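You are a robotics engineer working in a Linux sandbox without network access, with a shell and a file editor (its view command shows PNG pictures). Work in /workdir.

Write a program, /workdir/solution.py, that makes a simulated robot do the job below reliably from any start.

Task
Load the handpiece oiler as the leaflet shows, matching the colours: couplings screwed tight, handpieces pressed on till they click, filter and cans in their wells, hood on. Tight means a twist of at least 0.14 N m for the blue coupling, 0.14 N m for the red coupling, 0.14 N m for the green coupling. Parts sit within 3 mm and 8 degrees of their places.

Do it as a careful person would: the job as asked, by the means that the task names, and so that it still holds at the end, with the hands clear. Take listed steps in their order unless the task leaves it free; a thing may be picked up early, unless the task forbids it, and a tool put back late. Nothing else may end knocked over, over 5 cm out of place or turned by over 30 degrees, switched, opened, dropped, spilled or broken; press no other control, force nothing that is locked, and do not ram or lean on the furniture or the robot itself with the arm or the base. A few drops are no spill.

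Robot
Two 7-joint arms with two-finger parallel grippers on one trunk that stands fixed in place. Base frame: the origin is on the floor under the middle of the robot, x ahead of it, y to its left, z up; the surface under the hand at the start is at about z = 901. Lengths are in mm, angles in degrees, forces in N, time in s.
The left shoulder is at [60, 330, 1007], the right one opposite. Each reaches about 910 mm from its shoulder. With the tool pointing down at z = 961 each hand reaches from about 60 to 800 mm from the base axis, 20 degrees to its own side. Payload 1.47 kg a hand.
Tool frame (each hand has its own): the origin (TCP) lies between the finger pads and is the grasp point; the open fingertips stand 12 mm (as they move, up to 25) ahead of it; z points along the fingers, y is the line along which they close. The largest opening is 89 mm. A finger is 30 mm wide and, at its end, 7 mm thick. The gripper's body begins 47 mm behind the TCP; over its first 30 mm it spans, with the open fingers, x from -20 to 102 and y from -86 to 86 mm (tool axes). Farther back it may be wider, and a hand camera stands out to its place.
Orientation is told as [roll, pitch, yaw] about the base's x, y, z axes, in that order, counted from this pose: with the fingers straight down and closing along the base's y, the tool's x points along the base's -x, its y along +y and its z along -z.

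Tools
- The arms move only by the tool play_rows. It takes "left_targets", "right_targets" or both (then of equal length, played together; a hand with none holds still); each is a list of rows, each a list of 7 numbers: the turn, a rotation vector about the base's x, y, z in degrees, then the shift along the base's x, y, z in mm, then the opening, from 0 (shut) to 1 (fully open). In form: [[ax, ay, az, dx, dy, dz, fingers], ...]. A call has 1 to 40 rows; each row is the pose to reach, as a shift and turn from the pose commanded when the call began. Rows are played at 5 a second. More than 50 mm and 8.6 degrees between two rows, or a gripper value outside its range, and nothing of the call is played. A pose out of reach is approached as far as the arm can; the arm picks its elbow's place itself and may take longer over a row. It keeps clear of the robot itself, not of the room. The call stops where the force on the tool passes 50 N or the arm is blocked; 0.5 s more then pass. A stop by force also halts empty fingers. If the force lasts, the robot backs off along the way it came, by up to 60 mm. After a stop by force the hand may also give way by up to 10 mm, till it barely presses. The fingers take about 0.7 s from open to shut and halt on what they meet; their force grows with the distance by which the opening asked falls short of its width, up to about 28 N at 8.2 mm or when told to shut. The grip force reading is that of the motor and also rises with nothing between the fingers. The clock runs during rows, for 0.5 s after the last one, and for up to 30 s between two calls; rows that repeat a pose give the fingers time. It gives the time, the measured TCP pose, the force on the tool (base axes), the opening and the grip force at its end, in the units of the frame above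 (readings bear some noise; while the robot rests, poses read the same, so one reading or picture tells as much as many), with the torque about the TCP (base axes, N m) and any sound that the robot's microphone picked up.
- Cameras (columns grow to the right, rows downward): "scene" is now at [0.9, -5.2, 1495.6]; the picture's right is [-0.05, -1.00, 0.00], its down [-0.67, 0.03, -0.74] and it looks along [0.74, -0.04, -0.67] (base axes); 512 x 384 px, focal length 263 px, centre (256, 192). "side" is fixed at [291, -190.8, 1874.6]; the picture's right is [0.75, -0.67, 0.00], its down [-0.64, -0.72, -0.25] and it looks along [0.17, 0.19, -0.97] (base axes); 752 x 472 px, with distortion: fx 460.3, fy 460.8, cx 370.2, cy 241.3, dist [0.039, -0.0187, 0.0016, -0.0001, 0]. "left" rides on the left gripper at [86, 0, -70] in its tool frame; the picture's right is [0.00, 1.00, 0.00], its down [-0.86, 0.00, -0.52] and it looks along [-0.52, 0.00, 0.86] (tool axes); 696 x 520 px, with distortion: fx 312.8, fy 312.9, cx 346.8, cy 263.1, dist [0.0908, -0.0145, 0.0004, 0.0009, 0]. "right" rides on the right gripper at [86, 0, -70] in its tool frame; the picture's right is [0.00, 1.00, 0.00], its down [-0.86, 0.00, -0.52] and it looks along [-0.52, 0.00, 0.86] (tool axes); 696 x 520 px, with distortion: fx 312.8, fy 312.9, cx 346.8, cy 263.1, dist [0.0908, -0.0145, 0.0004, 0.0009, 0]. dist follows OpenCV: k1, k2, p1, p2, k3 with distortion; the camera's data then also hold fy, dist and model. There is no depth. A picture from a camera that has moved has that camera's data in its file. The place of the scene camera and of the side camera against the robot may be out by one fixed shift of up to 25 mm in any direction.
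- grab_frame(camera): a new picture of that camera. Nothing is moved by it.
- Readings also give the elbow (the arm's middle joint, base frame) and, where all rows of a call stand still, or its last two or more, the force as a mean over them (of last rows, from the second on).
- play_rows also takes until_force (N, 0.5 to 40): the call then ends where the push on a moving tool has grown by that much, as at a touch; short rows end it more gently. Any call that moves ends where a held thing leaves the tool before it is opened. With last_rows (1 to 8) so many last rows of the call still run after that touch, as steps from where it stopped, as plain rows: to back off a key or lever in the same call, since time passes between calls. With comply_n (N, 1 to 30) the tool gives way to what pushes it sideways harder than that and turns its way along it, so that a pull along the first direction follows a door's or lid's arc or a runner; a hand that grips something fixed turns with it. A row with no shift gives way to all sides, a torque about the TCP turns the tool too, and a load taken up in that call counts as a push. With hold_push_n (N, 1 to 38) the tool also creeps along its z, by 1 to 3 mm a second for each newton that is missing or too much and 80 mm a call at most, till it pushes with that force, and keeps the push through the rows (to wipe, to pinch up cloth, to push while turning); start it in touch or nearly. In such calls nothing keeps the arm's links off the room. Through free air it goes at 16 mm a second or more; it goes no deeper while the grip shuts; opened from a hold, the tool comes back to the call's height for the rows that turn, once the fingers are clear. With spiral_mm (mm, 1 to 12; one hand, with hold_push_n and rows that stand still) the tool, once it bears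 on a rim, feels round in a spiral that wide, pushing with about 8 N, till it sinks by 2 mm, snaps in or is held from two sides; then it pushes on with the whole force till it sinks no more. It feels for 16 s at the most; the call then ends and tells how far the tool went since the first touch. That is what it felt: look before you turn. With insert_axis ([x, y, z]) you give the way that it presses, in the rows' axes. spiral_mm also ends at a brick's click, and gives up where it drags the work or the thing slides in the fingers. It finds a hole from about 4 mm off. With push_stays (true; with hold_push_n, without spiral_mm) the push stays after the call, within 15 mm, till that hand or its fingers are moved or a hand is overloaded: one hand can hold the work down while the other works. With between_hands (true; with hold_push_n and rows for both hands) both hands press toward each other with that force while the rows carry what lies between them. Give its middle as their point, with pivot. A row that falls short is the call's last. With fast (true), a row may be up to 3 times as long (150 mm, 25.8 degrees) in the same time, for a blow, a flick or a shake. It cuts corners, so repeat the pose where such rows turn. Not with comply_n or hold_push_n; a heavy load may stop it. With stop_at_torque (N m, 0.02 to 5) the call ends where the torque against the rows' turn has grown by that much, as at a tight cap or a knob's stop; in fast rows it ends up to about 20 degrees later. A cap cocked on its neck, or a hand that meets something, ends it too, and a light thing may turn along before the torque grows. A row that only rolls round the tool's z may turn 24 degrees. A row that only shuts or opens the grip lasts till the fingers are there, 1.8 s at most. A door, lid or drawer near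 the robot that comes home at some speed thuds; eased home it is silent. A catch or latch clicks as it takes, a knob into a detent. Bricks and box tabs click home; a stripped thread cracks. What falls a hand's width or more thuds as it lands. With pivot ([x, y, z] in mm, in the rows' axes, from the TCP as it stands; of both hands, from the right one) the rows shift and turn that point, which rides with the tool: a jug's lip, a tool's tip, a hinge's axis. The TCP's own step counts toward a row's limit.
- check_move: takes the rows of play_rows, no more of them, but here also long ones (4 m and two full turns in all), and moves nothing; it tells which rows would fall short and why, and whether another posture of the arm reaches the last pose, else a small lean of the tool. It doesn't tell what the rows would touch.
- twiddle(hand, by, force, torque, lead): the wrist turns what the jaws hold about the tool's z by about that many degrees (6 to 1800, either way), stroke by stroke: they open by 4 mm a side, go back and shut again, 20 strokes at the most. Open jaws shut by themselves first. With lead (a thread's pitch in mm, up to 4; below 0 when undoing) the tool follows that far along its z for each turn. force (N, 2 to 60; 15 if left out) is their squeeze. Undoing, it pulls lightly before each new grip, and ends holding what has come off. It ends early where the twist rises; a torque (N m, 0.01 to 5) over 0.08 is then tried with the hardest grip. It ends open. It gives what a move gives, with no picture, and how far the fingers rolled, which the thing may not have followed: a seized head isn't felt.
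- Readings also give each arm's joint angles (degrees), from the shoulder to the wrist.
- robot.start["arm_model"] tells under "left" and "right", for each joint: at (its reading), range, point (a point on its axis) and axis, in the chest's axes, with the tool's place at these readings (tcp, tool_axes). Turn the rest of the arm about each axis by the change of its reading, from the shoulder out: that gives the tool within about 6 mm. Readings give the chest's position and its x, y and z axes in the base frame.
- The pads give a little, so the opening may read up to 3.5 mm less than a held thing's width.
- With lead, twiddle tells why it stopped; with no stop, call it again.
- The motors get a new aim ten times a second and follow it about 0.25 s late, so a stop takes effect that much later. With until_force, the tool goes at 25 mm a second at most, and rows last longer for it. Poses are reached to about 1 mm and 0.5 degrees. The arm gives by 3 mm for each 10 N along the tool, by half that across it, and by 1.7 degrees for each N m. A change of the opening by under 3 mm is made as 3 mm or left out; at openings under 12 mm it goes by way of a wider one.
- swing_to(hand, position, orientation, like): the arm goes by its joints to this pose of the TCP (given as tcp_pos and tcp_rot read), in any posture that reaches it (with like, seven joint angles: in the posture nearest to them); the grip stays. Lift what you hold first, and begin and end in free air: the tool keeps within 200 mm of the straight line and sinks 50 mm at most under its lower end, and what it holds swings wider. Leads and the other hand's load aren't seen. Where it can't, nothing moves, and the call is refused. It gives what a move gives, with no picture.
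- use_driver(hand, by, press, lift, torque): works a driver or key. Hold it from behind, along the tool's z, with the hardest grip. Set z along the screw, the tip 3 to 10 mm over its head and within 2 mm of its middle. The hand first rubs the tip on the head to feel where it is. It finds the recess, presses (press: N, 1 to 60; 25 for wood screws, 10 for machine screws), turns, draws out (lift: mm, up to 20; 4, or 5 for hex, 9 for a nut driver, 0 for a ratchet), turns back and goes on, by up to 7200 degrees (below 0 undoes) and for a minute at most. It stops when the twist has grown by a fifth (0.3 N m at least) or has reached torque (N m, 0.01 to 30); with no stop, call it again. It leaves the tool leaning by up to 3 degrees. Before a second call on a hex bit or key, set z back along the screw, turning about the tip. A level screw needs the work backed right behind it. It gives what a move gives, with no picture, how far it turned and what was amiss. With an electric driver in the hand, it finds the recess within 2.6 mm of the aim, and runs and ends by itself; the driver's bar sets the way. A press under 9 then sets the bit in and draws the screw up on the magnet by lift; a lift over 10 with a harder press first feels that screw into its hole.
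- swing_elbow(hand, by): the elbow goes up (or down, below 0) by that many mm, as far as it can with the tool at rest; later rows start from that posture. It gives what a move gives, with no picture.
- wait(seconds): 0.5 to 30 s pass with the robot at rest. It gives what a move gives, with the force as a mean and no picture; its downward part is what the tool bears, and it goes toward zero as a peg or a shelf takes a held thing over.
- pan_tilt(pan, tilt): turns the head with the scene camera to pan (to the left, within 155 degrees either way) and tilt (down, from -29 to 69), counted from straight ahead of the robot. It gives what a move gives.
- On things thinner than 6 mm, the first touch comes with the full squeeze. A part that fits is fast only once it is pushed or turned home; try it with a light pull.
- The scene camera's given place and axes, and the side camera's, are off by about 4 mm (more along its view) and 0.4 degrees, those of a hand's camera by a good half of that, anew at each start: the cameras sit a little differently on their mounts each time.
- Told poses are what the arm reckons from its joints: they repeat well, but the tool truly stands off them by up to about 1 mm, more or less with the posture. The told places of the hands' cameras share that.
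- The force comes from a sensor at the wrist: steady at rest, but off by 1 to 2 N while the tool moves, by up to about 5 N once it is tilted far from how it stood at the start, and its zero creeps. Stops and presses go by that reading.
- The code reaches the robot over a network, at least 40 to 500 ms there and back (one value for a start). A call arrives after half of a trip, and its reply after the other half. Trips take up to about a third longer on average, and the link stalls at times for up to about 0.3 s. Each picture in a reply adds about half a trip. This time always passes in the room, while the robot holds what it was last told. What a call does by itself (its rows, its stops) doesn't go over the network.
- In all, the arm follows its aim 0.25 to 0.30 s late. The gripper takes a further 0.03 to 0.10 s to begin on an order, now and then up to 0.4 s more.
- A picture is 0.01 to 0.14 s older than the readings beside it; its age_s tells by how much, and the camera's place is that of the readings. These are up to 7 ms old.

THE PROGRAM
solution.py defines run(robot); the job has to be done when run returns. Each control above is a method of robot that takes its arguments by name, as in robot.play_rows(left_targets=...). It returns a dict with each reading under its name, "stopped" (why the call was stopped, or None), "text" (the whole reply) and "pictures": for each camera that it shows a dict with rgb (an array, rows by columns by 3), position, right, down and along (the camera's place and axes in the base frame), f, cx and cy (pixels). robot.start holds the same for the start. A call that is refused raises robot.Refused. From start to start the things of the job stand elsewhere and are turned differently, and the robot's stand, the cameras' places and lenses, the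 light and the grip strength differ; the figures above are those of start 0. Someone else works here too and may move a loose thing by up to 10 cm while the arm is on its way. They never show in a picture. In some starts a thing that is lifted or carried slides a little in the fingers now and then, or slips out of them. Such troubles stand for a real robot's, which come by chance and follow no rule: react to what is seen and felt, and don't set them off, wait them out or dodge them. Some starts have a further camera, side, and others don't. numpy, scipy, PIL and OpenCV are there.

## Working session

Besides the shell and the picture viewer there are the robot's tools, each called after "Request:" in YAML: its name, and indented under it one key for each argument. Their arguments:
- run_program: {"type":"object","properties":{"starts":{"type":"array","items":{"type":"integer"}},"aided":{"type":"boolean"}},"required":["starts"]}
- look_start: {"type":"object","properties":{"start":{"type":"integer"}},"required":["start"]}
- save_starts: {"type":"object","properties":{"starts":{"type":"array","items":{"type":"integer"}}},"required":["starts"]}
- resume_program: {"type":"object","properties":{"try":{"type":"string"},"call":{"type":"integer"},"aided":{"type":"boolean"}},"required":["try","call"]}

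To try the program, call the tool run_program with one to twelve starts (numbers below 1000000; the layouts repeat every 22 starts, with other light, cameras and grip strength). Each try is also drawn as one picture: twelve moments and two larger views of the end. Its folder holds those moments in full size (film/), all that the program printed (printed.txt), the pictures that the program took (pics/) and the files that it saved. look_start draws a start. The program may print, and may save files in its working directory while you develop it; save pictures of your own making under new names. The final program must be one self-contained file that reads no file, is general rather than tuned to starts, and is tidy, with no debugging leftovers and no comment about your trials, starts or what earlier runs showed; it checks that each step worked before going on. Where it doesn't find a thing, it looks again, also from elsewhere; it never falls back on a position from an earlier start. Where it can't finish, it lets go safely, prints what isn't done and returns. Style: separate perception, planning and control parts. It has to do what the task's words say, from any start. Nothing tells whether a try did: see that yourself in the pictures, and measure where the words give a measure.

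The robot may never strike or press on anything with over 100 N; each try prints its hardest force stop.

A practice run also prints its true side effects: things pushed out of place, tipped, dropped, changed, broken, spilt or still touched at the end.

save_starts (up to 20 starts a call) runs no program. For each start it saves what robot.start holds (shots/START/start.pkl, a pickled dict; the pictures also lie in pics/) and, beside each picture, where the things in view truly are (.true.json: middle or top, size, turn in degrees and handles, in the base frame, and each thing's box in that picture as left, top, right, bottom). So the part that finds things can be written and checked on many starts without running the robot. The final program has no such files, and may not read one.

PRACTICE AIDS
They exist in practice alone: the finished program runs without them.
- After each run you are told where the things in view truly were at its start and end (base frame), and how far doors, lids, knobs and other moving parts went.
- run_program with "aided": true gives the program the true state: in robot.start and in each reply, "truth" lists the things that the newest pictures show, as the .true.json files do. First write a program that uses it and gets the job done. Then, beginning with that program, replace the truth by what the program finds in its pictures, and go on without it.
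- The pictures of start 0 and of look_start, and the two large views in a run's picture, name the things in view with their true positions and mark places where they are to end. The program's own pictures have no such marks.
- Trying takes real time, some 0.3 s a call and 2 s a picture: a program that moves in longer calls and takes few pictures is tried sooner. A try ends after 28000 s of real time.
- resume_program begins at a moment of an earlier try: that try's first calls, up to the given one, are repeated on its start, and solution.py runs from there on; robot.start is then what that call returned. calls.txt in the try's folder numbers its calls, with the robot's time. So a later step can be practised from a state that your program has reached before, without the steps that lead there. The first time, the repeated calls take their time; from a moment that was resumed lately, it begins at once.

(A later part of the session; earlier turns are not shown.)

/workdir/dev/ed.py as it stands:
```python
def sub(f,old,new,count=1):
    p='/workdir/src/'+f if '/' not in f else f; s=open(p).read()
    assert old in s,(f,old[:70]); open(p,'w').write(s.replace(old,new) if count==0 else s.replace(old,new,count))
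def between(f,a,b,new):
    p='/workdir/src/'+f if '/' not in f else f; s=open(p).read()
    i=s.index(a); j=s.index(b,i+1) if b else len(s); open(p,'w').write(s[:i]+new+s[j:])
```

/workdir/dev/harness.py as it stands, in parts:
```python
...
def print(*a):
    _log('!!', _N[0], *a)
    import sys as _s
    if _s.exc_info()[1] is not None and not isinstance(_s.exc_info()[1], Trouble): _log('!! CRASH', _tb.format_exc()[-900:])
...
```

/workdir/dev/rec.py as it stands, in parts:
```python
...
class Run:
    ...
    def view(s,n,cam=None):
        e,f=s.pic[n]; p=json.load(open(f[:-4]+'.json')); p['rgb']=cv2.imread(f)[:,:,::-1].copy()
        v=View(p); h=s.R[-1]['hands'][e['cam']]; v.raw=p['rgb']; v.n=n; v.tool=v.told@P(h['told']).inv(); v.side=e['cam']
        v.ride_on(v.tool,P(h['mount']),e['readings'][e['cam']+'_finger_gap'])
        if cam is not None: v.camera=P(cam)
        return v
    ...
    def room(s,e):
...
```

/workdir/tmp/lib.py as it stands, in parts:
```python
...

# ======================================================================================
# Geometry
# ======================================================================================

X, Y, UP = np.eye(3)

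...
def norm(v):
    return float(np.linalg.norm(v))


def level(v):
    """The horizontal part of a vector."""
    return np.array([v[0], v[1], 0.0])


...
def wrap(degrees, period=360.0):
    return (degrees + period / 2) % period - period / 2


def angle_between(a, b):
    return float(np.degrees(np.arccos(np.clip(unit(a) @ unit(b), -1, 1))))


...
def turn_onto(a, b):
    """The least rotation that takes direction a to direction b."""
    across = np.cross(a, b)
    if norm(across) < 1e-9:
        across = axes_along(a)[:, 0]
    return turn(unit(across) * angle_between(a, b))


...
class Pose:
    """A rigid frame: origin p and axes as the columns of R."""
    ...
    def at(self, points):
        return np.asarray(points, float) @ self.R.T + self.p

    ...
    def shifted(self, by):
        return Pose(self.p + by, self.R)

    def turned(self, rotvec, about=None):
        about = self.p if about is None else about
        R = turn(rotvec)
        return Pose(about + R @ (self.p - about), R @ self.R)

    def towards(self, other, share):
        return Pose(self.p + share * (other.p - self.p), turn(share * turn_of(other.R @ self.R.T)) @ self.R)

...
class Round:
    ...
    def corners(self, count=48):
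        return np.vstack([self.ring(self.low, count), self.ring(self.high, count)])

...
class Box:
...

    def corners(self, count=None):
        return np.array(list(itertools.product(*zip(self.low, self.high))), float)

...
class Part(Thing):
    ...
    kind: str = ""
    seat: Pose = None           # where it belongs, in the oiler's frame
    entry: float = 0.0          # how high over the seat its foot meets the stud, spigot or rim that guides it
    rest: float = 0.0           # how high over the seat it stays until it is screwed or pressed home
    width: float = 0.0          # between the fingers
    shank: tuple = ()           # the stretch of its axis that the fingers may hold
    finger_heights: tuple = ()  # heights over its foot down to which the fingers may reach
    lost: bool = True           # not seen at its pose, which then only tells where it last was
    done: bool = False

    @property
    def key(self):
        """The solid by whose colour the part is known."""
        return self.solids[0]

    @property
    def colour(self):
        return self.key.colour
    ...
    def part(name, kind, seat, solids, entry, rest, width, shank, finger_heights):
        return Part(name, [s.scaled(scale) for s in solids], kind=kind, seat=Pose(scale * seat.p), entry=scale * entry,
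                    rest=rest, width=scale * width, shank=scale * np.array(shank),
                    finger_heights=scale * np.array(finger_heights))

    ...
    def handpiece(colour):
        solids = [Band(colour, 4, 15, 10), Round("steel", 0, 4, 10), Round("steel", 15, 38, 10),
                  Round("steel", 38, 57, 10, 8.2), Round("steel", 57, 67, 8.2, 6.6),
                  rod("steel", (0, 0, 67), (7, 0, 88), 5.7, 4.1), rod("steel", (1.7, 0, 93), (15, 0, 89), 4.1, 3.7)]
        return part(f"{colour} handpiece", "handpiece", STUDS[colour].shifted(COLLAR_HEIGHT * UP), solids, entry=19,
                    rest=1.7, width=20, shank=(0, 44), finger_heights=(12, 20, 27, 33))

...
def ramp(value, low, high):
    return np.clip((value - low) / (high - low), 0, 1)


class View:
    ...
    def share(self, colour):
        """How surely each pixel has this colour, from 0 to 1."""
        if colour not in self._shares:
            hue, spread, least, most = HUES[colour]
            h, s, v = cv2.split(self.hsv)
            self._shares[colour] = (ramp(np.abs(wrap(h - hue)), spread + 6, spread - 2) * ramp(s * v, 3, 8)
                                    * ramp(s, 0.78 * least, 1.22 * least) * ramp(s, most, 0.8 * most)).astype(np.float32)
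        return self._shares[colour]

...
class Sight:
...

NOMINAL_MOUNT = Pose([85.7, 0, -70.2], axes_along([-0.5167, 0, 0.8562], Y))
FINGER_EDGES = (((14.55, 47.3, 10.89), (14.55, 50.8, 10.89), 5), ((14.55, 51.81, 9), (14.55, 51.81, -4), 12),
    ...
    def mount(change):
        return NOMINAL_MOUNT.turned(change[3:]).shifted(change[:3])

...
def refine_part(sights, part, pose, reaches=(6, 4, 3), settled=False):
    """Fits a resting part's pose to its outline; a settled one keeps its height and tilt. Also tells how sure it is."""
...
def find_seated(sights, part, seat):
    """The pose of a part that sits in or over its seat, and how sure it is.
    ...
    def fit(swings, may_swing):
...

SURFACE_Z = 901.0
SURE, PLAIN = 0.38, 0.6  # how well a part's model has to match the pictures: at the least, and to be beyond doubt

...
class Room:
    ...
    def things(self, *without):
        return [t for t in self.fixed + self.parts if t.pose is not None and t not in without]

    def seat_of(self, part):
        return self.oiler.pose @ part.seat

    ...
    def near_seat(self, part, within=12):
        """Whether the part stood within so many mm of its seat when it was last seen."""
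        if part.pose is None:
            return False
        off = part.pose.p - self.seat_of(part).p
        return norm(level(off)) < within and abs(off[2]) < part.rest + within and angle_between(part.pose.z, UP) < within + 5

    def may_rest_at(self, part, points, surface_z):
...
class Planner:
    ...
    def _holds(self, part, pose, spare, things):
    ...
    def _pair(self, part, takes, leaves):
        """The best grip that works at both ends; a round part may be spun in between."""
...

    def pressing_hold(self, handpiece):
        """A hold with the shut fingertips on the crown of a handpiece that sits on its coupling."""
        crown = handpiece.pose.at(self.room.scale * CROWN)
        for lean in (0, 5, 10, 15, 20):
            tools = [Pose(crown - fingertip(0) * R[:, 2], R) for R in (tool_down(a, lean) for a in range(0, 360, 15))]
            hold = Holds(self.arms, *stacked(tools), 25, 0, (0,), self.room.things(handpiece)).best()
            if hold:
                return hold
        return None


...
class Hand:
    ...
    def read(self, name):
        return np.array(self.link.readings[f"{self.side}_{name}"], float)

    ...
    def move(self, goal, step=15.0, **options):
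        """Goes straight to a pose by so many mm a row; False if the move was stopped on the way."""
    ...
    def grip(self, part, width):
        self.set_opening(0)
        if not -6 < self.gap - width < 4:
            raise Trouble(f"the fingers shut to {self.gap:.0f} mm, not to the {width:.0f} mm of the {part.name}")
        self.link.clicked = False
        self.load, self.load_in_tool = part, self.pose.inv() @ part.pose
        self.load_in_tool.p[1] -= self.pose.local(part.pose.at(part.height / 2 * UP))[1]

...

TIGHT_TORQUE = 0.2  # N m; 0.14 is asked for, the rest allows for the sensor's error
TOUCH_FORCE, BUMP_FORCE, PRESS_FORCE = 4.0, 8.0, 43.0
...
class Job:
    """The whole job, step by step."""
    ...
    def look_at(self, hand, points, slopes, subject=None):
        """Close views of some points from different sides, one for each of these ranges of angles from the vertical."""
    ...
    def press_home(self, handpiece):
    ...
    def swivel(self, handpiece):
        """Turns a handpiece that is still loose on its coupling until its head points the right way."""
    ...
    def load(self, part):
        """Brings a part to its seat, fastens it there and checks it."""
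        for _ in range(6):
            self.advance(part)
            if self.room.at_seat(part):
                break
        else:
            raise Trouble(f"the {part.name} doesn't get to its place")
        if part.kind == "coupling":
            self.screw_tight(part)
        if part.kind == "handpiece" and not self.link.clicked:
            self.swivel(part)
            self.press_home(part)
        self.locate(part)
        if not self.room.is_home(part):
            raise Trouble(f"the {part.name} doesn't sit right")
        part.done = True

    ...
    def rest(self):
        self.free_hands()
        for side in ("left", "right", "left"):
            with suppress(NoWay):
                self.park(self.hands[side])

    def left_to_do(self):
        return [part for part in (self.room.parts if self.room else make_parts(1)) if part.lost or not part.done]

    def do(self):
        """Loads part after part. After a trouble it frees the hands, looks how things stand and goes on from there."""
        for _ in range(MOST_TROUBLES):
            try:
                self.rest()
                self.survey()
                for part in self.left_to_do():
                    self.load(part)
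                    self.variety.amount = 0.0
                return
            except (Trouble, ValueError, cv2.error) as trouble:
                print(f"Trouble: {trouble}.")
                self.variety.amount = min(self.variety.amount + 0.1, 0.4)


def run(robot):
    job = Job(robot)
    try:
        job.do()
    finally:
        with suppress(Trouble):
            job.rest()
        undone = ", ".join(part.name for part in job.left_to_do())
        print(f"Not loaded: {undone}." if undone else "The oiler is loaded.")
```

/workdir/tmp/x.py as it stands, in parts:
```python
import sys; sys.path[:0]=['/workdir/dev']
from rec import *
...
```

```bash
cd /workdir && cat > dev/unused.py <<'EOF'
import ast,re,sys
s=open('/workdir/tmp/lib.py').read(); t=ast.parse(s)
names=set()
for n in ast.walk(t):
    if isinstance(n,(ast.FunctionDef,ast.ClassDef)): names.add(n.name)
    if isinstance(n,ast.Name) and isinstance(n.ctx,ast.Store): names.add(n.id)
    if isinstance(n,ast.Attribute) and isinstance(n.ctx,ast.Store): names.add(n.attr)
    if isinstance(n,ast.FunctionDef):
        used={m.id for m in ast.walk(n) if isinstance(m,ast.Name)}
        for a in n.args.args:
            if a.arg not in used and a.arg!='self': print('unused arg',n.name,a.arg)
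for n in sorted(names):
    if len(re.findall(r'\b'+re.escape(n)+r'\b',s))<2: print('unused',n)
EOF
python3 dev/unused.py; awk 'length>120 {print FILENAME":"FNR": "$0}' src/*.py; cat dev/mk.sh
```

```text
unused arg corners count
unused __matmul__
src/c_view.py:67:                                     * ramp(s, 0.78 * least, 1.22 * least) * ramp(s, most, 0.8 * most)).astype(np.float32)
src/c_view.py:138:     """For each eye: points at z = 0 on the side of a band that faces it, at shares (-1 to 1) of the way to its flanks."""
src/e_find.py:26:                 matches.append((sight.view, points[found], normals[found], (pixels + offsets[:, None] * normals)[found]))
src/e_find.py:263:     pose, sureness = max((refine_part(sights, part, pose, (min(size / 4, 14), 5, 3)) for pose in best), key=lambda fit: fit[1])
src/e_find.py:305:     """The pose of a part between the fingers and how sure it is. It may have slid down; all else has to show plainly."""
src/f_room.py:36:     """The leaflet's right end, a margin past the level lines of its print; the rough one may take in what lies by it."""
src/f_room.py:41:     lined = ndimage.binary_opening(ndimage.binary_dilation((steps > 0.07) & (steps < 1), np.ones((1, 2))), np.ones((26, 1)))
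src/f_room.py:55:         return cv2.dilate(cv2.morphologyEx(np.log(view.grey + 5), cv2.MORPH_BLACKHAT, np.ones((5, 5))), np.ones((11, 11)))
src/f_room.py:107:         return norm(level(off)) < within and abs(off[2]) < part.rest + within and angle_between(part.pose.z, UP) < within + 5
src/f_room.py:193:             pose, sureness = find_seated(sights, part, Pose(self.seat_of(part).p, turn_onto(part.pose.z, UP) @ part.pose.R))
src/q_plan.py:253:         spots = np.array([[x, y, self.room.table.pose.p[2]] for x in (310, 350, 390, 430) for y in range(-300, 301, 60)])
src/q_plan.py:337:         return self._pair(handpiece, *(self._holds(handpiece, handpiece.pose.turned(a * UP), 12, self.room.things(handpiece))
src/q_plan.py:358:     options = [(R, -R @ mount.R @ ray, distance) for R in tools for ray in in_picture for distance in (220, 270, 330, 400)]
src/q_plan.py:377:     merit = (np.minimum(in_sight[free], 18) / 12 + apart.min(1, initial=60) / 40 + np.minimum(ease, 0.4) + room[free] / 100
src/q_plan.py:401:             fine = (room[leg] >= needed).all() and (room[leg] < -2).sum() < 6 and tipped[leg].max() < tipped[ends].max() + 12
src/r_control.py:96:         reached = start.towards(goal, np.clip((self.pose.p - start.p) @ way / (way @ way + 1e-9), 0, 1)) if stopped else goal
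src/s_job.py:145:             views = self.look_at(hand, [part.centre, head], slopes, part) + self.look_at(hand, [head], [(10, 35)] * 2, part)
src/s_job.py:342:                 hand.move(hand.aim.shifted((self.room.table.pose.p[2] - hand.aim.p[2]) * UP), 2, until_force=TOUCH_FORCE)
cd /workdir; cat src/[a-y]_*.py > tmp/lib.py
```

```bash
cd /workdir && cat > tmp/e.py <<'EOF'
import sys; sys.path[:0]=['/workdir/dev']
from ed import *
between('c_view.py','''            self._shares[colour] = (ramp(''','''        return self._shares[colour]''','''            saturated = ramp(s * v, 3, 8) * ramp(s, 0.78 * least, 1.22 * least) * ramp(s, most, 0.8 * most)
            self._shares[colour] = (ramp(np.abs(wrap(h - hue)), spread + 6, spread - 2) * saturated).astype(np.float32)
''')
sub('c_view.py','''"""For each eye: points at z = 0 on the side of a band that faces it, at shares (-1 to 1) of the way to its flanks."""''','''"""For each eye: points at z = 0 on a band's near side, at shares (-1 to 1) of the way to its flanks."""''')
sub('e_find.py','''                matches.append((sight.view, points[found], normals[found], (pixels + offsets[:, None] * normals)[found]))
''','''                edges = pixels + offsets[:, None] * normals
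                matches.append((sight.view, points[found], normals[found], edges[found]))
''')
sub('e_find.py','''    pose, sureness = max((refine_part(sights, part, pose, (min(size / 4, 14), 5, 3)) for pose in best), key=lambda fit: fit[1])
''','''    fits = [refine_part(sights, part, pose, (min(size / 4, 14), 5, 3)) for pose in best]
    pose, sureness = max(fits, key=lambda fit: fit[1])
''')
sub('e_find.py','''    """The pose of a part between the fingers and how sure it is. It may have slid down; all else has to show plainly."""''','''    """The pose of a part between the fingers, and how sure it is.

    It may well have slid down; any other change has to show plainly.
    """''')
sub('f_room.py','''SURFACE_Z = 901.0
''','''SURFACE_Z = 901.0  # roughly, as a first guess: the true height is measured on the oiler
''')
sub('f_room.py','''    """The leaflet's right end, a margin past the level lines of its print; the rough one may take in what lies by it."""''','''    """The leaflet's right end, a margin past the level lines of its print; the rough end may lie too far out."""''')
sub('f_room.py','''    lined = ndimage.binary_opening(ndimage.binary_dilation((steps > 0.07) & (steps < 1), np.ones((1, 2))), np.ones((26, 1)))
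''','''    printed = ndimage.binary_dilation((steps > 0.07) & (steps < 1), np.ones((1, 2)))
    lined = ndimage.binary_opening(printed, np.ones((26, 1)))
''')
sub('f_room.py','''        return cv2.dilate(cv2.morphologyEx(np.log(view.grey + 5), cv2.MORPH_BLACKHAT, np.ones((5, 5))), np.ones((11, 11)))
''','''        strokes = cv2.morphologyEx(np.log(view.grey + 5), cv2.MORPH_BLACKHAT, np.ones((5, 5)))
        return cv2.dilate(strokes, np.ones((11, 11)))
''')
sub('f_room.py','''        off = part.pose.p - self.seat_of(part).p
        return norm(level(off)) < within and abs(off[2]) < part.rest + within and angle_between(part.pose.z, UP) < within + 5
''','''        off, tilt = part.pose.p - self.seat_of(part).p, angle_between(part.pose.z, UP)
        return norm(level(off)) < within and abs(off[2]) < part.rest + within and tilt < within + 5
''')
sub('f_room.py','''            pose, sureness = find_seated(sights, part, Pose(self.seat_of(part).p, turn_onto(part.pose.z, UP) @ part.pose.R))
''','''            upright = turn_onto(part.pose.z, UP) @ part.pose.R
            pose, sureness = find_seated(sights, part, Pose(self.seat_of(part).p, upright))
''')
sub('q_plan.py','''        spots = np.array([[x, y, self.room.table.pose.p[2]] for x in (310, 350, 390, 430) for y in range(-300, 301, 60)])
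''','''        spots = self.room.table.pose.at([[x, y, 0] for x in (310, 350, 390, 430) for y in range(-300, 301, 60)])
''')
between('q_plan.py','''        return self._pair(handpiece, *(self._holds''','''
    def pressing_hold''','''        things = self.room.things(handpiece)
        before, after = (self._holds(handpiece, handpiece.pose.turned(a * UP), 12, things) for a in (0, by))
        return self._pair(handpiece, before, after)
''')
sub('q_plan.py','''    options = [(R, -R @ mount.R @ ray, distance) for R in tools for ray in in_picture for distance in (220, 270, 330, 400)]
''','''    options = [(R, -R @ mount.R @ ray, distance)
               for R, ray, distance in itertools.product(tools, in_picture, (220, 270, 330, 400))]
''')
sub('q_plan.py','''+ np.minimum(ease, 0.4) + room[free] / 100
             - np.abs''','''+ np.minimum(ease, 0.4)
             + room[free] / 100 - np.abs''')
sub('q_plan.py','''            fine = (room[leg] >= needed).all() and (room[leg] < -2).sum() < 6 and tipped[leg].max() < tipped[ends].max() + 12
            yield 15 + len(leg) + (((45 - room[leg]) / 10) ** 2).sum() if fine else np.inf
''','''            clear = (room[leg] >= needed).all() and (room[leg] < -2).sum() < 6
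            upright = tipped[leg].max() < tipped[ends].max() + 12
            yield 15 + len(leg) + (((45 - room[leg]) / 10) ** 2).sum() if clear and upright else np.inf
''')
sub('r_control.py','''        reached = start.towards(goal, np.clip((self.pose.p - start.p) @ way / (way @ way + 1e-9), 0, 1)) if stopped else goal
''','''        share = np.clip((self.pose.p - start.p) @ way / (way @ way + 1e-9), 0, 1)
        reached = start.towards(goal, share) if stopped else goal
''')
sub('r_control.py','''        self.link.clicked = False
        self.load,''','''        self.link.clicked = part.fastened = False
        self.load,''')
sub('b_shapes.py','''    done: bool = False
''','''    fastened: bool = False      # screwed or pressed home since it was last taken
    done: bool = False          # seen to sit right after that
''')
sub('b_shapes.py','''    def corners(self, count=None):''','''    def corners(self, _count=None):''')
sub('s_job.py','''            views = self.look_at(hand, [part.centre, head], slopes, part) + self.look_at(hand, [head], [(10, 35)] * 2, part)
''','''            views = self.look_at(hand, [part.centre, head], slopes, part)
            views += self.look_at(hand, [head], [(10, 35)] * 2, part)
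''')
sub('s_job.py','''                hand.move(hand.aim.shifted((self.room.table.pose.p[2] - hand.aim.p[2]) * UP), 2, until_force=TOUCH_FORCE)
''','''                height = hand.aim.p[2] - self.room.table.pose.p[2]
                hand.move(hand.aim.shifted(-height * UP), 2, until_force=TOUCH_FORCE)
''')
sub('s_job.py','''        if part.kind == "handpiece" and not self.link.clicked:
            self.swivel(part)
            self.press_home(part)
''','''        if part.kind == "handpiece" and not (part.fastened or self.link.clicked):
            self.swivel(part)
            self.press_home(part)
        part.fastened = True
''')
sub('s_job.py','''TIGHT_TORQUE =''','''# ======================================================================================
# The job
# ======================================================================================

TIGHT_TORQUE =''')
sub('d_calib.py','''NOMINAL_MOUNT =''','''# In the tool frame: the hand's camera, and the edges of one open finger with how many points to take on each.
NOMINAL_MOUNT =''')
EOF
python3 tmp/e.py; cat > dev/mk.sh <<'EOF'
cd /workdir; python3 - <<'E2'
import glob
open('tmp/lib.py','w').write('\n\n\n'.join(open(f).read().strip('\n') for f in sorted(glob.glob('src/[a-y]_*.py')))+'\n')
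E2
EOF
sh dev/mk.sh; cat dev/build.sh; python3 -m pyflakes tmp/lib.py; python3 -m pycodestyle --max-line-length=120 --ignore=W503,E226,E741 tmp/lib.py | head; awk 'length>120' tmp/lib.py; grep -n "#" tmp/lib.py | grep -v "====\|# ----" | cut -c1-150
```

```text
#!/bin/sh
# build.sh [extra files...]: solution.py with the dev harness
cd /workdir; cat src/[a-y]_*.py > tmp/lib.py; cat tmp/lib.py dev/harness.py "$@" > solution.py; python3 -c "import solution" && python3 -m pyflakes tmp/lib.py 2>/dev/null
19:# Geometry
146:# The shapes of the things (at scale 1; the scale is measured on the oiler) and of the hand
243:    margin: float = 1.5  # how much farther than usual the robot keeps off it
254:    seat: Pose = None           # where it belongs, in the oiler's frame
255:    entry: float = 0.0          # how high over the seat its foot meets the stud, spigot or rim that guides it
256:    rest: float = 0.0           # how high over the seat it stays until it is screwed or pressed home
257:    width: float = 0.0          # between the fingers
258:    shank: tuple = ()           # the stretch of its axis that the fingers may hold
259:    finger_heights: tuple = ()  # heights over its foot down to which the fingers may reach
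260:    lost: bool = True           # not seen at its pose, which then only tells where it last was
261:    fastened: bool = False      # screwed or pressed home since it was last taken
262:    done: bool = False          # seen to sit right after that
286:# The oiler's frame: origin under its middle on the board, x toward the wells, y to the left.
299:CROWN = np.array([3.5, 0.0, 96.0])  # the highest point of a handpiece's head
360:# Perception
363:# Hue, its spread, and the least and greatest saturation.
550:# In the tool frame: the hand's camera, and the edges of one open finger with how many points to take on each.
929:SURFACE_Z = 901.0  # roughly, as a first guess: the true height is measured on the oiler
930:SURE, PLAIN = 0.38, 0.6  # how well a part's model has to match the pictures: at the least, and to be beyond doubt
1020:        self.mistaken = []  # parts with places where they seemed to be, but a closer look didn't show them
1183:# Planning
1748:# Control
1768:        self.clicked = False  # since a part was last taken
1791:        self.aim, self.opening = self.pose, self.gap  # what was last commanded
1948:# The job
1951:TIGHT_TORQUE = 0.2  # N m; 0.14 is asked for, the rest allows for the sensor's error
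1954:SURVEY_POSES = ((400, 330, 45), (400, 70, 45), (540, 70, 35), (520, 150, 62), (540, 330, 40))  # ahead, outward, lean
1964:        self.alarms = []  # places from which parts seemed to have gone
python3.13: No module named pyflakes
python3.13: No module named pycodestyle
```

```bash
cd /workdir && cat > tmp/e.py <<'EOF'
import sys; sys.path[:0]=['/workdir/dev']
from ed import *
sub('s_job.py','''            except (Trouble, ValueError, cv2.error) as trouble:
''','''            except Exception as trouble:  # a fit or a plan that breaks down is a trouble like any other
''')
between('s_job.py','''def run(robot):''',None,'''def run(robot):
    job = Job(robot)
    job.do()
    with suppress(Trouble):
        job.rest()
    undone = ", ".join(part.name for part in job.left_to_do())
    print(f"Not loaded: {undone}." if undone else "The oiler is loaded.")
''')
EOF
python3 tmp/e.py; cat > dev/build.sh <<'EOF'
#!/bin/sh
# build.sh [extra files...]: solution.py with the dev harness
cd /workdir; sh dev/mk.sh; cat tmp/lib.py dev/harness.py "$@" > solution.py; python3 -c "import solution" && python3 dev/lint.py
EOF
cat > dev/lint.py <<'EOF'
import ast,symtable,builtins,re,sys
s=open('/workdir/tmp/lib.py').read(); top=symtable.symtable(s,'lib','exec'); t=ast.parse(s)
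G={x.get_name() for x in top.get_symbols() if x.is_assigned() or x.is_imported() or x.is_namespace()}|set(dir(builtins))
sys.path[:0]=['/workdir/tmp']; import lib
def walk(tb):
    for x in tb.get_symbols():
        if x.is_global() and x.is_referenced() and not hasattr(lib,x.get_name()) and not hasattr(builtins,x.get_name()) and tb is not top: print('undefined',tb.get_name(),x.get_name())
    for c in tb.get_children(): walk(c)
walk(top)
loads={n.id for n in ast.walk(t) if isinstance(n,ast.Name) and isinstance(n.ctx,ast.Load)}
for n in vars(lib):
    if not n.startswith('__') and n not in loads and n!='run': print('unused global',n)
attrs={n.attr for n in ast.walk(t) if isinstance(n,ast.Attribute) and isinstance(n.ctx,ast.Load)}
for c in ast.walk(t):
    if isinstance(c,ast.FunctionDef):
        st={n.id for n in ast.walk(c) if isinstance(n,ast.Name) and isinstance(n.ctx,ast.Store)}; ld={n.id for n in ast.walk(c) if isinstance(n,ast.Name) and isinstance(n.ctx,ast.Load)}
        for n in st-ld-{'_'}: print('unused local',c.name,n)
    if isinstance(c,ast.ClassDef):
        own=set(dir(getattr(lib,c.name)))|set(getattr(getattr(lib,c.name),'__dataclass_fields__',()))|{n.attr for n in ast.walk(c) if isinstance(n,ast.Attribute) and isinstance(n.ctx,ast.Store)}
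        for n in ast.walk(c):
            if isinstance(n,ast.Attribute) and isinstance(n.value,ast.Name) and n.value.id=='self' and n.attr not in own: print('no attribute',c.name,n.attr)
        for f in c.body:
            if isinstance(f,ast.FunctionDef) and not f.name.startswith('__') and f.name not in attrs: print('unused method',c.name,f.name)
for i,l in enumerate(s.split('\n')):
    if len(l)>120 or l!=l.rstrip(): print('line',i+1)
print('lint done')
EOF
sh dev/mk.sh; python3 dev/lint.py; cp tmp/lib.py solution.py; python3 -c "import solution"; wc -l solution.py; grep -n "open(\|pickle\|truth\|imwrite\|print(" solution.py
```

```text
lint done
2329 solution.py
2319:                print(f"Trouble: {trouble}.")
2329:    print(f"Not loaded: {undone}." if undone else "The oiler is loaded.")
```

Request:
run_program:
  starts: [110,113,119,121,123,124,125,128,129,130,134,142]

```text
start 110: the program ran to its end; ended at 1667 s after 822 calls; force stops 0; side effects: none; picture: runs/019_start110/film.png
truly, at the start (base frame, mm): oil can middle [602.0, 87.0, 963.0], turned -95.0 degrees; cleaner can middle [447.0, 62.0, 955.0], turned 175.0 degrees; mist filter middle [515.0, 195.0, 935.0], turned -177.0 degrees; splash hood middle [700.0, 134.0, 978.0], turned -95.0 degrees; blue coupling middle [438.0, -26.0, 913.0], turned -79.0 degrees; blue-ringed handpiece middle [626.0, -210.0, 958.0], turned -120.0 degrees; red coupling middle [438.0, -249.0, 918.0], turned 139.0 degrees; red-ringed handpiece middle [622.0, -269.0, 958.0], turned -95.0 degrees; green coupling middle [456.0, -328.0, 921.0], turned 170.0 degrees; green-ringed handpiece middle [617.0, -329.0, 958.0], turned -70.0 degrees; handpiece oiler middle [603.0, -65.0, 938.0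], turned -95.0 degrees; handpiece board middle [598.0, -65.0, 916.0], turned -95.0 degrees
truly, at the end (base frame, mm): oil can middle [656.0, -10.0, 998.0], turned -116.0 degrees; cleaner can middle [647.0, -129.0, 998.0], turned -14.0 degrees; mist filter middle [652.0, -69.0, 971.0], turned -66.0 degrees; splash hood middle [568.0, -63.0, 1014.0], turned -95.0 degrees; blue coupling middle [572.0, -9.0, 967.0], turned -27.0 degrees; blue-ringed handpiece middle [576.0, -10.0, 1011.0], turned -95.0 degrees; red coupling middle [568.0, -63.0, 967.0], turned -49.0 degrees; red-ringed handpiece middle [571.0, -63.0, 1011.0], turned -93.0 degrees; green coupling middle [564.0, -117.0, 967.0], turned -66.0 degrees; green-ringed handpiece middle [567.0, -117.0, 1011.0], turned -91.0 degrees; folded scrub top middle [586.0, -545.0, 930.0]; folded scrub top middle [580.0, -539.0, 911.0]; rumpled scrub top middle [628.0, 416.0, 945.0], its own corners (two of the hem, then the upper outer ends) [[629.0, 322.0, 905.0], [610.0, 428.0, 903.0], [750.0, 325.0, 913.0], [563.0, 352.0, 902.0]], the middle of its top edge [669.0, 523.0, 906.0], 12% lying open
Trouble: the mist filter slipped out of the fingers.
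The oiler is loaded.

start 113: the program ran to its end; ended at 1707 s after 856 calls; force stops 0; side effects: none; picture: runs/019_start113/film.png
truly, at the start (base frame, mm): oil can middle [579.0, 231.0, 977.0], turned -13.0 degrees; cleaner can middle [627.0, 415.0, 934.0], turned 4.0 degrees; mist filter middle [428.0, 308.0, 937.0], turned -5.0 degrees; splash hood middle [669.0, 249.0, 995.0], turned -89.0 degrees; blue coupling middle [748.0, -231.0, 921.0], turned 37.0 degrees; blue-ringed handpiece middle [628.0, -112.0, 971.0], turned -114.0 degrees; red coupling middle [420.0, 76.0, 921.0], turned -123.0 degrees; red-ringed handpiece middle [630.0, -174.0, 971.0], turned -89.0 degrees; green coupling middle [431.0, -39.0, 921.0], turned 78.0 degrees; green-ringed handpiece middle [630.0, -235.0, 971.0], turned -64.0 degrees; folded scrub top middle [619.0, -445.0, 936.0]; folded scrub top middle [612.0, -440.0, 917.0]; handpiece oiler middle [591.0, 34.0, 948.0], turned -89.0 degrees
truly, at the end (base frame, mm): oil can middle [644.0, 103.0, 1018.0], turned -57.0 degrees; cleaner can middle [648.0, -33.0, 1018.0], turned 24.0 degrees; mist filter middle [646.0, 35.0, 986.0], turned -34.0 degrees; splash hood middle [550.0, 33.0, 1036.0], turned -89.0 degrees; blue coupling middle [549.0, 95.0, 982.0], turned -15.0 degrees; blue-ringed handpiece middle [553.0, 95.0, 1032.0], turned -89.0 degrees; red coupling middle [550.0, 33.0, 982.0], turned 100.0 degrees; red-ringed handpiece middle [554.0, 34.0, 1032.0], turned -84.0 degrees; green coupling middle [551.0, -28.0, 982.0], turned 83.0 degrees; green-ringed handpiece middle [555.0, -28.0, 1032.0], turned -86.0 degrees; rumpled scrub top middle [571.0, 513.0, 945.0], its own corners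 (two of the hem, then the upper outer ends) [[584.0, 416.0, 911.0], [550.0, 529.0, 909.0], [704.0, 444.0, 921.0], [510.0, 445.0, 908.0]], the middle of its top edge [601.0, 630.0, 911.0], 12% lying open; folded scrub top middle [619.0, -445.0, 936.0]; folded scrub top middle [612.0, -440.0, 917.0]
Trouble: the cleaner can isn't where it was.
Trouble: the fingers met something on their way to the cleaner can.
The oiler is loaded.

start 119: the program ran to its end; ended at 1617 s after 800 calls; force stops 0; side effects: none; picture: runs/019_start119/film.png
truly, at the start (base frame, mm): oil can middle [621.0, 48.0, 973.0], turned -79.0 degrees; cleaner can middle [681.0, 109.0, 973.0], turned 42.0 degrees; mist filter middle [605.0, 158.0, 942.0], turned 16.0 degrees; splash hood middle [771.0, 61.0, 990.0], turned -104.0 degrees; blue coupling middle [468.0, -255.0, 926.0], turned -158.0 degrees; blue-ringed handpiece middle [644.0, -257.0, 966.0], turned -129.0 degrees; red coupling middle [514.0, 5.0, 918.0], turned 11.0 degrees; red-ringed handpiece middle [630.0, -313.0, 966.0], turned -104.0 degrees; green coupling middle [425.0, -341.0, 918.0], turned -44.0 degrees; green-ringed handpiece middle [615.0, -368.0, 966.0], turned -79.0 degrees; handpiece oiler middle [644.0, -114.0, 945.0], turned -104.0 degrees
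truly, at the end (base frame, mm): oil can middle [713.0, -62.0, 1013.0], turned -79.0 degrees; cleaner can middle [680.0, -192.0, 1013.0], turned 29.0 degrees; mist filter middle [697.0, -128.0, 982.0], turned -178.0 degrees; splash hood middle [605.0, -104.0, 1030.0], turned -104.0 degrees; blue coupling middle [620.0, -46.0, 978.0], turned 170.0 degrees; blue-ringed handpiece middle [624.0, -46.0, 1027.0], turned -103.0 degrees; red coupling middle [605.0, -104.0, 978.0], turned 134.0 degrees; red-ringed handpiece middle [609.0, -105.0, 1027.0], turned -102.0 degrees; green coupling middle [591.0, -163.0, 978.0], turned 161.0 degrees; green-ringed handpiece middle [594.0, -164.0, 1027.0], turned -102.0 degrees; folded scrub top middle [546.0, -584.0, 933.0]; folded scrub top middle [542.0, -577.0, 914.0]
Trouble: the mist filter isn't where it was.
The oiler is loaded.

start 121: the program ran to its end; ended at 1537 s after 773 calls; force stops 0; side effects: none; picture: runs/019_start121/film.png
truly, at the start (base frame, mm): oil can middle [578.0, 75.0, 963.0], turned -85.0 degrees; cleaner can middle [437.0, 86.0, 955.0], turned -152.0 degrees; mist filter middle [489.0, 194.0, 931.0], turned -90.0 degrees; splash hood middle [682.0, 138.0, 980.0], turned -82.0 degrees; blue coupling middle [842.0, -325.0, 907.0], turned 179.0 degrees; blue-ringed handpiece middle [683.0, -214.0, 956.0], turned -107.0 degrees; red coupling middle [485.0, -227.0, 907.0], turned 62.0 degrees; red-ringed handpiece middle [692.0, -273.0, 956.0], turned -82.0 degrees; green coupling middle [489.0, 3.0, 915.0], turned 16.0 degrees; green-ringed handpiece middle [700.0, -332.0, 956.0], turned -57.0 degrees; handpiece oiler middle [628.0, -78.0, 934.0], turned -82.0 degrees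; rumpled scrub top middle [548.0, 397.0, 937.0], its own corners (two of the hem, then the upper outer ends) [[569.0, 305.0, 897.0], [528.0, 405.0, 895.0], [687.0, 335.0, 905.0], [499.0, 321.0, 895.0]], the middle of its top edge [565.0, 511.0, 898.0], 12% lying open; handpiece board middle [622.0, -79.0, 908.0], turned -82.0 degrees
truly, at the end (base frame, mm): oil can middle [674.0, -3.0, 1003.0], turned -123.0 degrees; cleaner can middle [691.0, -138.0, 1003.0], turned -179.0 degrees; mist filter middle [682.0, -71.0, 971.0], turned -92.0 degrees; splash hood middle [588.0, -84.0, 1021.0], turned -82.0 degrees; blue coupling middle [580.0, -23.0, 968.0], turned -99.0 degrees; blue-ringed handpiece middle [583.0, -22.0, 1017.0], turned -83.0 degrees; red coupling middle [588.0, -84.0, 968.0], turned 54.0 degrees; red-ringed handpiece middle [591.0, -83.0, 1017.0], turned -80.0 degrees; green coupling middle [596.0, -145.0, 968.0], turned 51.0 degrees; green-ringed handpiece middle [600.0, -144.0, 1017.0], turned -79.0 degrees; rumpled scrub top middle [548.0, 397.0, 937.0], its own corners (two of the hem, then the upper outer ends) [[569.0, 305.0, 897.0], [528.0, 405.0, 895.0], [687.0, 335.0, 905.0], [499.0, 321.0, 895.0]], the middle of its top edge [565.0, 511.0, 898.0], 12% lying open
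The oiler is loaded.

start 123: the program ran to its end; ended at 1418 s after 680 calls; force stops 0; side effects: none; picture: runs/019_start123/film.png
truly, at the start (base frame, mm): oil can middle [662.0, 41.0, 975.0], turned -100.0 degrees; cleaner can middle [577.0, 193.0, 975.0], turned -28.0 degrees; mist filter middle [508.0, 137.0, 925.0], turned 80.0 degrees; splash hood middle [768.0, 76.0, 991.0], turned -100.0 degrees; blue coupling middle [505.0, -232.0, 930.0], turned -125.0 degrees; blue-ringed handpiece middle [661.0, -255.0, 969.0], turned -125.0 degrees; red coupling middle [473.0, -358.0, 930.0], turned -28.0 degrees; red-ringed handpiece middle [651.0, -313.0, 969.0], turned -100.0 degrees; green coupling middle [526.0, -369.0, 930.0], turned 164.0 degrees; green-ringed handpiece middle [640.0, -370.0, 969.0], turned -75.0 degrees; rumpled scrub top middle [721.0, 367.0, 953.0], its own corners (two of the hem, then the upper outer ends) [[712.0, 273.0, 913.0], [704.0, 381.0, 911.0], [834.0, 265.0, 921.0], [650.0, 309.0, 911.0]], the middle of its top edge [772.0, 470.0, 914.0], 12% lying open; folded scrub top middle [585.0, -586.0, 938.0]; folded scrub top middle [580.0, -579.0, 919.0]
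truly, at the end (base frame, mm): oil can middle [711.0, -56.0, 1013.0], turned -126.0 degrees; cleaner can middle [688.0, -181.0, 1013.0], turned -53.0 degrees; mist filter middle [700.0, -118.0, 983.0], turned -4.0 degrees; splash hood middle [613.0, -103.0, 1029.0], turned -100.0 degrees; blue coupling middle [622.0, -47.0, 980.0], turned -36.0 degrees; blue-ringed handpiece middle [626.0, -47.0, 1026.0], turned -101.0 degrees; red coupling middle [612.0, -103.0, 980.0], turned -44.0 degrees; red-ringed handpiece middle [616.0, -104.0, 1026.0], turned -100.0 degrees; green coupling middle [602.0, -160.0, 980.0], turned 38.0 degrees; green-ringed handpiece middle [606.0, -160.0, 1026.0], turned -99.0 degrees; folded scrub top middle [585.0, -586.0, 938.0]; folded scrub top middle [580.0, -579.0, 919.0]
The oiler is loaded.

start 124: the program ran to its end; ended at 1586 s after 754 calls; force stops 0; side effects: none; picture: runs/019_start124/film.png
truly, at the start (base frame, mm): oil can middle [648.0, 108.0, 970.0], turned -103.0 degrees; cleaner can middle [576.0, 155.0, 970.0], turned -148.0 degrees; mist filter middle [465.0, -123.0, 919.0], turned 82.0 degrees; splash hood middle [776.0, 106.0, 987.0], turned -98.0 degrees; blue coupling middle [710.0, -348.0, 925.0], turned 122.0 degrees; blue-ringed handpiece middle [678.0, -246.0, 964.0], turned -123.0 degrees; red coupling middle [550.0, -325.0, 925.0], turned -3.0 degrees; red-ringed handpiece middle [669.0, -307.0, 964.0], turned -98.0 degrees; green coupling middle [472.0, -282.0, 915.0], turned 133.0 degrees; green-ringed handpiece middle [660.0, -368.0, 964.0], turned -73.0 degrees
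truly, at the end (base frame, mm): oil can middle [723.0, -38.0, 1008.0], turned -109.0 degrees; cleaner can middle [705.0, -165.0, 1008.0], turned 168.0 degrees; mist filter middle [714.0, -102.0, 978.0], turned 3.0 degrees; splash hood middle [625.0, -89.0, 1025.0], turned -98.0 degrees; blue coupling middle [633.0, -31.0, 975.0], turned -52.0 degrees; blue-ringed handpiece middle [636.0, -32.0, 1022.0], turned -99.0 degrees; red coupling middle [625.0, -89.0, 975.0], turned -146.0 degrees; red-ringed handpiece middle [628.0, -89.0, 1022.0], turned -96.0 degrees; green coupling middle [616.0, -147.0, 975.0], turned -50.0 degrees; green-ringed handpiece middle [620.0, -147.0, 1022.0], turned -95.0 degrees; folded scrub top middle [616.0, -572.0, 932.0]; folded scrub top middle [610.0, -566.0, 913.0]
The oiler is loaded.

start 125: the program ran to its end; ended at 1675 s after 806 calls; force stops 0; side effects: none; picture: runs/019_start125/film.png
truly, at the start (base frame, mm): oil can middle [538.0, 298.0, 964.0], turned 92.0 degrees; cleaner can middle [375.0, 509.0, 921.0], turned 15.0 degrees; mist filter middle [392.0, 298.0, 914.0], turned 97.0 degrees; splash hood middle [650.0, 378.0, 980.0], turned -84.0 degrees; blue coupling middle [487.0, -114.0, 912.0], turned -90.0 degrees; blue-ringed handpiece middle [641.0, 29.0, 958.0], turned -109.0 degrees; red coupling middle [434.0, 85.0, 910.0], turned -119.0 degrees; red-ringed handpiece middle [648.0, -29.0, 958.0], turned -84.0 degrees; green coupling middle [454.0, -30.0, 912.0], turned -83.0 degrees; green-ringed handpiece middle [654.0, -88.0, 958.0], turned -59.0 degrees; handpiece oiler middle [591.0, 166.0, 938.0], turned -84.0 degrees; handpiece board middle [585.0, 165.0, 914.0], turned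 -84.0 degrees; folded scrub top middle [663.0, -309.0, 928.0]
truly, at the end (base frame, mm): oil can middle [635.0, 234.0, 1001.0], turned 99.0 degrees; cleaner can middle [648.0, 109.0, 1001.0], turned -166.0 degrees; mist filter middle [642.0, 171.0, 972.0], turned -137.0 degrees; splash hood middle [554.0, 162.0, 1017.0], turned -84.0 degrees; blue coupling middle [548.0, 218.0, 969.0], turned -38.0 degrees; blue-ringed handpiece middle [551.0, 218.0, 1014.0], turned -85.0 degrees; red coupling middle [554.0, 162.0, 969.0], turned 171.0 degrees; red-ringed handpiece middle [558.0, 162.0, 1014.0], turned -85.0 degrees; green coupling middle [560.0, 106.0, 969.0], turned -23.0 degrees; green-ringed handpiece middle [564.0, 106.0, 1014.0], turned -87.0 degrees; rumpled scrub top middle [525.0, 644.0, 942.0], its own corners (two of the hem, then the upper outer ends) [[546.0, 551.0, 903.0], [506.0, 652.0, 901.0], [664.0, 579.0, 911.0], [476.0, 568.0, 901.0]], the middle of its top edge [547.0, 757.0, 904.0], 12% lying open
The oiler is loaded.

start 128: the program ran to its end; ended at 1700 s after 798 calls; force stops 0; side effects: none; picture: runs/019_start128/film.png
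truly, at the start (base frame, mm): oil can middle [614.0, 135.0, 972.0], turned -1.0 degrees; cleaner can middle [481.0, 270.0, 964.0], turned 112.0 degrees; mist filter middle [526.0, 141.0, 934.0], turned -147.0 degrees; splash hood middle [776.0, 172.0, 988.0], turned -103.0 degrees; blue coupling middle [436.0, -249.0, 919.0], turned -96.0 degrees; blue-ringed handpiece middle [652.0, -171.0, 965.0], turned -128.0 degrees; red coupling middle [552.0, 72.0, 926.0], turned -5.0 degrees; red-ringed handpiece middle [639.0, -232.0, 965.0], turned -103.0 degrees; green coupling middle [568.0, -268.0, 926.0], turned 12.0 degrees; green-ringed handpiece middle [625.0, -292.0, 965.0], turned -78.0 degrees; handpiece oiler middle [649.0, -20.0, 945.0], turned -103.0 degrees; handpiece board middle [643.0, -18.0, 920.0], turned -103.0 degrees
truly, at the end (base frame, mm): oil can middle [714.0, 32.0, 1010.0], turned -13.0 degrees; cleaner can middle [686.0, -93.0, 1010.0], turned 99.0 degrees; mist filter middle [700.0, -32.0, 980.0], turned -114.0 degrees; splash hood middle [611.0, -12.0, 1026.0], turned -103.0 degrees; blue coupling middle [624.0, 45.0, 976.0], turned -73.0 degrees; blue-ringed handpiece middle [627.0, 45.0, 1023.0], turned -102.0 degrees; red coupling middle [611.0, -11.0, 976.0], turned -58.0 degrees; red-ringed handpiece middle [615.0, -12.0, 1023.0], turned -98.0 degrees; green coupling middle [599.0, -68.0, 976.0], turned -111.0 degrees; green-ringed handpiece middle [602.0, -69.0, 1023.0], turned -99.0 degrees; folded scrub top middle [565.0, -492.0, 934.0]; folded scrub top middle [560.0, -486.0, 915.0]
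The oiler is loaded.

start 129: the program ran to its end; ended at 1713 s after 807 calls; force stops 0; side effects: none; picture: runs/019_start129/film.png
truly, at the start (base frame, mm): oil can middle [613.0, 36.0, 972.0], turned -158.0 degrees; cleaner can middle [481.0, -88.0, 964.0], turned -50.0 degrees; mist filter middle [465.0, -184.0, 935.0], turned 64.0 degrees; splash hood middle [750.0, 1.0, 988.0], turned -100.0 degrees; blue coupling middle [450.0, -259.0, 920.0], turned -95.0 degrees; blue-ringed handpiece middle [642.0, -332.0, 966.0], turned -125.0 degrees; red coupling middle [676.0, -485.0, 928.0], turned -103.0 degrees; red-ringed handpiece middle [631.0, -390.0, 966.0], turned -100.0 degrees; green coupling middle [564.0, -416.0, 928.0], turned 37.0 degrees; green-ringed handpiece middle [620.0, -448.0, 966.0], turned -75.0 degrees; handpiece oiler middle [632.0, -187.0, 946.0], turned -100.0 degrees; folded scrub top middle [566.0, -662.0, 936.0]; handpiece board middle [626.0, -186.0, 922.0], turned -100.0 degrees; folded scrub top middle [561.0, -656.0, 917.0]
truly, at the end (base frame, mm): oil can middle [694.0, -134.0, 1009.0], turned -171.0 degrees; cleaner can middle [671.0, -257.0, 1009.0], turned -75.0 degrees; mist filter middle [682.0, -196.0, 980.0], turned 39.0 degrees; splash hood middle [595.0, -180.0, 1025.0], turned -100.0 degrees; blue coupling middle [606.0, -124.0, 977.0], turned 157.0 degrees; blue-ringed handpiece middle [609.0, -125.0, 1022.0], turned -102.0 degrees; red coupling middle [596.0, -180.0, 977.0], turned -119.0 degrees; red-ringed handpiece middle [599.0, -181.0, 1022.0], turned -99.0 degrees; green coupling middle [585.0, -236.0, 977.0], turned 160.0 degrees; green-ringed handpiece middle [589.0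, -236.0, 1022.0], turned -99.0 degrees; folded scrub top middle [566.0, -662.0, 936.0]; folded scrub top middle [561.0, -656.0, 917.0]
Trouble: the red coupling slipped out of the fingers.
The oiler is loaded.

start 130: the program ran to its end; ended at 2110 s after 940 calls; force stops 0; side effects: none; picture: runs/019_start130/film.png
truly, at the start (base frame, mm): oil can middle [557.0, 236.0, 965.0], turned 140.0 degrees; cleaner can middle [481.0, 287.0, 965.0], turned 76.0 degrees; mist filter middle [436.0, 124.0, 912.0], turned 96.0 degrees; splash hood middle [682.0, 275.0, 982.0], turned -85.0 degrees; blue coupling middle [551.0, -204.0, 918.0], turned -34.0 degrees; blue-ringed handpiece middle [665.0, -81.0, 958.0], turned -110.0 degrees; red coupling middle [477.0, -142.0, 910.0], turned 7.0 degrees; red-ringed handpiece middle [670.0, -140.0, 958.0], turned -85.0 degrees; green coupling middle [609.0, -241.0, 918.0], turned -116.0 degrees; green-ringed handpiece middle [675.0, -200.0, 958.0], turned -60.0 degrees; rumpled scrub top middle [563.0, 539.0, 940.0], its own corners (two of the hem, then the upper outer ends) [[579.0, 446.0, 900.0], [543.0, 548.0, 898.0], [699.0, 469.0, 908.0], [510.0, 465.0, 898.0]], the middle of its top edge [586.0, 652.0, 901.0], 12% lying open; handpiece oiler middle [617.0, 60.0, 937.0], turned -85.0 degrees
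truly, at the end (base frame, mm): oil can middle [666.0, 130.0, 1005.0], turned 124.0 degrees; cleaner can middle [677.0, -4.0, 1005.0], turned 51.0 degrees; mist filter middle [672.0, 65.0, 974.0], turned -6.0 degrees; splash hood middle [578.0, 56.0, 1022.0], turned -85.0 degrees; blue coupling middle [572.0, 117.0, 970.0], turned -9.0 degrees; blue-ringed handpiece middle [576.0, 117.0, 1019.0], turned -88.0 degrees; red coupling middle [577.0, 56.0, 970.0], turned -179.0 degrees; red-ringed handpiece middle [581.0, 56.0, 1019.0], turned -87.0 degrees; green coupling middle [582.0, -5.0, 970.0], turned 7.0 degrees; green-ringed handpiece middle [586.0, -4.0, 1019.0], turned -84.0 degrees; rumpled scrub top middle [563.0, 539.0, 940.0], its own corners (two of the hem, then the upper outer ends) [[579.0, 446.0, 900.0], [543.0, 548.0, 898.0], [699.0, 469.0, 908.0], [510.0, 465.0, 898.0]], the middle of its top edge [586.0, 652.0, 901.0], 12% lying open
Trouble: the red coupling slipped out of the fingers.
Trouble: the green handpiece slipped out of the fingers.
Trouble: the left arm fell short of its goal (stopped (left hand): the held thing left the tool; the commanded pose is now the measured one).
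The oiler is loaded.

start 134: the program ran to its end; ended at 1795 s after 816 calls; force stops 0; side effects: none; picture: runs/019_start134/film.png
truly, at the start (base frame, mm): oil can middle [589.0, 228.0, 956.0], turned -87.0 degrees; cleaner can middle [605.0, 310.0, 956.0], turned 166.0 degrees; mist filter middle [749.0, 343.0, 919.0], turned 116.0 degrees; splash hood middle [678.0, 289.0, 971.0], turned -87.0 degrees; blue coupling middle [494.0, 44.0, 912.0], turned 73.0 degrees; blue-ringed handpiece middle [652.0, -75.0, 950.0], turned -112.0 degrees; red coupling middle [717.0, -211.0, 912.0], turned 50.0 degrees; red-ringed handpiece middle [656.0, -137.0, 950.0], turned -87.0 degrees; green coupling middle [765.0, -188.0, 904.0], turned -73.0 degrees; green-ringed handpiece middle [659.0, -199.0, 950.0], turned -62.0 degrees; folded scrub top middle [657.0, -407.0, 920.0]; folded scrub top middle [651.0, -402.0, 901.0]; handpiece oiler middle [610.0, 70.0, 929.0], turned -87.0 degrees; handpiece board middle [605.0, 70.0, 906.0], turned -87.0 degrees
truly, at the end (base frame, mm): oil can middle [657.0, 134.0, 992.0], turned -83.0 degrees; cleaner can middle [663.0, 11.0, 992.0], turned 155.0 degrees; mist filter middle [660.0, 73.0, 963.0], turned 89.0 degrees; splash hood middle [573.0, 69.0, 1008.0], turned -87.0 degrees; blue coupling middle [570.0, 124.0, 960.0], turned -133.0 degrees; blue-ringed handpiece middle [574.0, 125.0, 1005.0], turned -87.0 degrees; red coupling middle [573.0, 68.0, 960.0], turned -156.0 degrees; red-ringed handpiece middle [576.0, 69.0, 1005.0], turned -87.0 degrees; green coupling middle [576.0, 12.0, 960.0], turned -170.0 degrees; green-ringed handpiece middle [579.0, 13.0, 1005.0], turned -83.0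 degrees; rumpled scrub top middle [571.0, 551.0, 935.0], its own corners (two of the hem, then the upper outer ends) [[584.0, 457.0, 895.0], [551.0, 560.0, 893.0], [704.0, 478.0, 904.0], [515.0, 479.0, 893.0]], the middle of its top edge [597.0, 663.0, 896.0], 12% lying open
The oiler is loaded.

start 142: the program ran to its end; ended at 1972 s after 905 calls; force stops 0; side effects: none; picture: runs/019_start142/film.png
truly, at the start (base frame, mm): oil can middle [585.0, 210.0, 963.0], turned 4.0 degrees; cleaner can middle [437.0, 204.0, 956.0], turned -4.0 degrees; mist filter middle [400.0, 310.0, 913.0], turned -79.0 degrees; splash hood middle [661.0, 293.0, 980.0], turned -81.0 degrees; blue coupling middle [762.0, -133.0, 919.0], turned 95.0 degrees; blue-ringed handpiece middle [670.0, -57.0, 957.0], turned -106.0 degrees; red coupling middle [628.0, -163.0, 919.0], turned -143.0 degrees; red-ringed handpiece middle [679.0, -116.0, 957.0], turned -81.0 degrees; green coupling middle [438.0, 109.0, 911.0], turned -151.0 degrees; green-ringed handpiece middle [688.0, -174.0, 957.0], turned -56.0 degrees; handpiece oiler middle [614.0, 78.0, 937.0], turned -81.0 degrees; handpiece board middle [609.0, 77.0, 912.0], turned -81.0 degrees; folded scrub top middle [709.0, -393.0, 926.0]; folded scrub top middle [702.0, -389.0, 907.0]
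truly, at the end (base frame, mm): oil can middle [655.0, 147.0, 1001.0], turned -46.0 degrees; cleaner can middle [674.0, 22.0, 1001.0], turned -10.0 degrees; mist filter middle [665.0, 85.0, 971.0], turned -10.0 degrees; splash hood middle [577.0, 71.0, 1017.0], turned -81.0 degrees; blue coupling middle [568.0, 128.0, 968.0], turned 116.0 degrees; blue-ringed handpiece middle [571.0, 129.0, 1014.0], turned -80.0 degrees; red coupling middle [577.0, 71.0, 968.0], turned 96.0 degrees; red-ringed handpiece middle [580.0, 72.0, 1014.0], turned -81.0 degrees; green coupling middle [586.0, 14.0, 968.0], turned 135.0 degrees; green-ringed handpiece middle [589.0, 15.0, 1014.0], turned -88.0 degrees; rumpled scrub top middle [527.0, 551.0, 942.0], its own corners (two of the hem, then the upper outer ends) [[549.0, 460.0, 902.0], [506.0, 559.0, 900.0], [667.0, 492.0, 910.0], [478.0, 474.0, 899.0]], the middle of its top edge [541.0, 666.0, 903.0], 12% lying open
Trouble: the green handpiece slipped out of the fingers.
The oiler is loaded.
```

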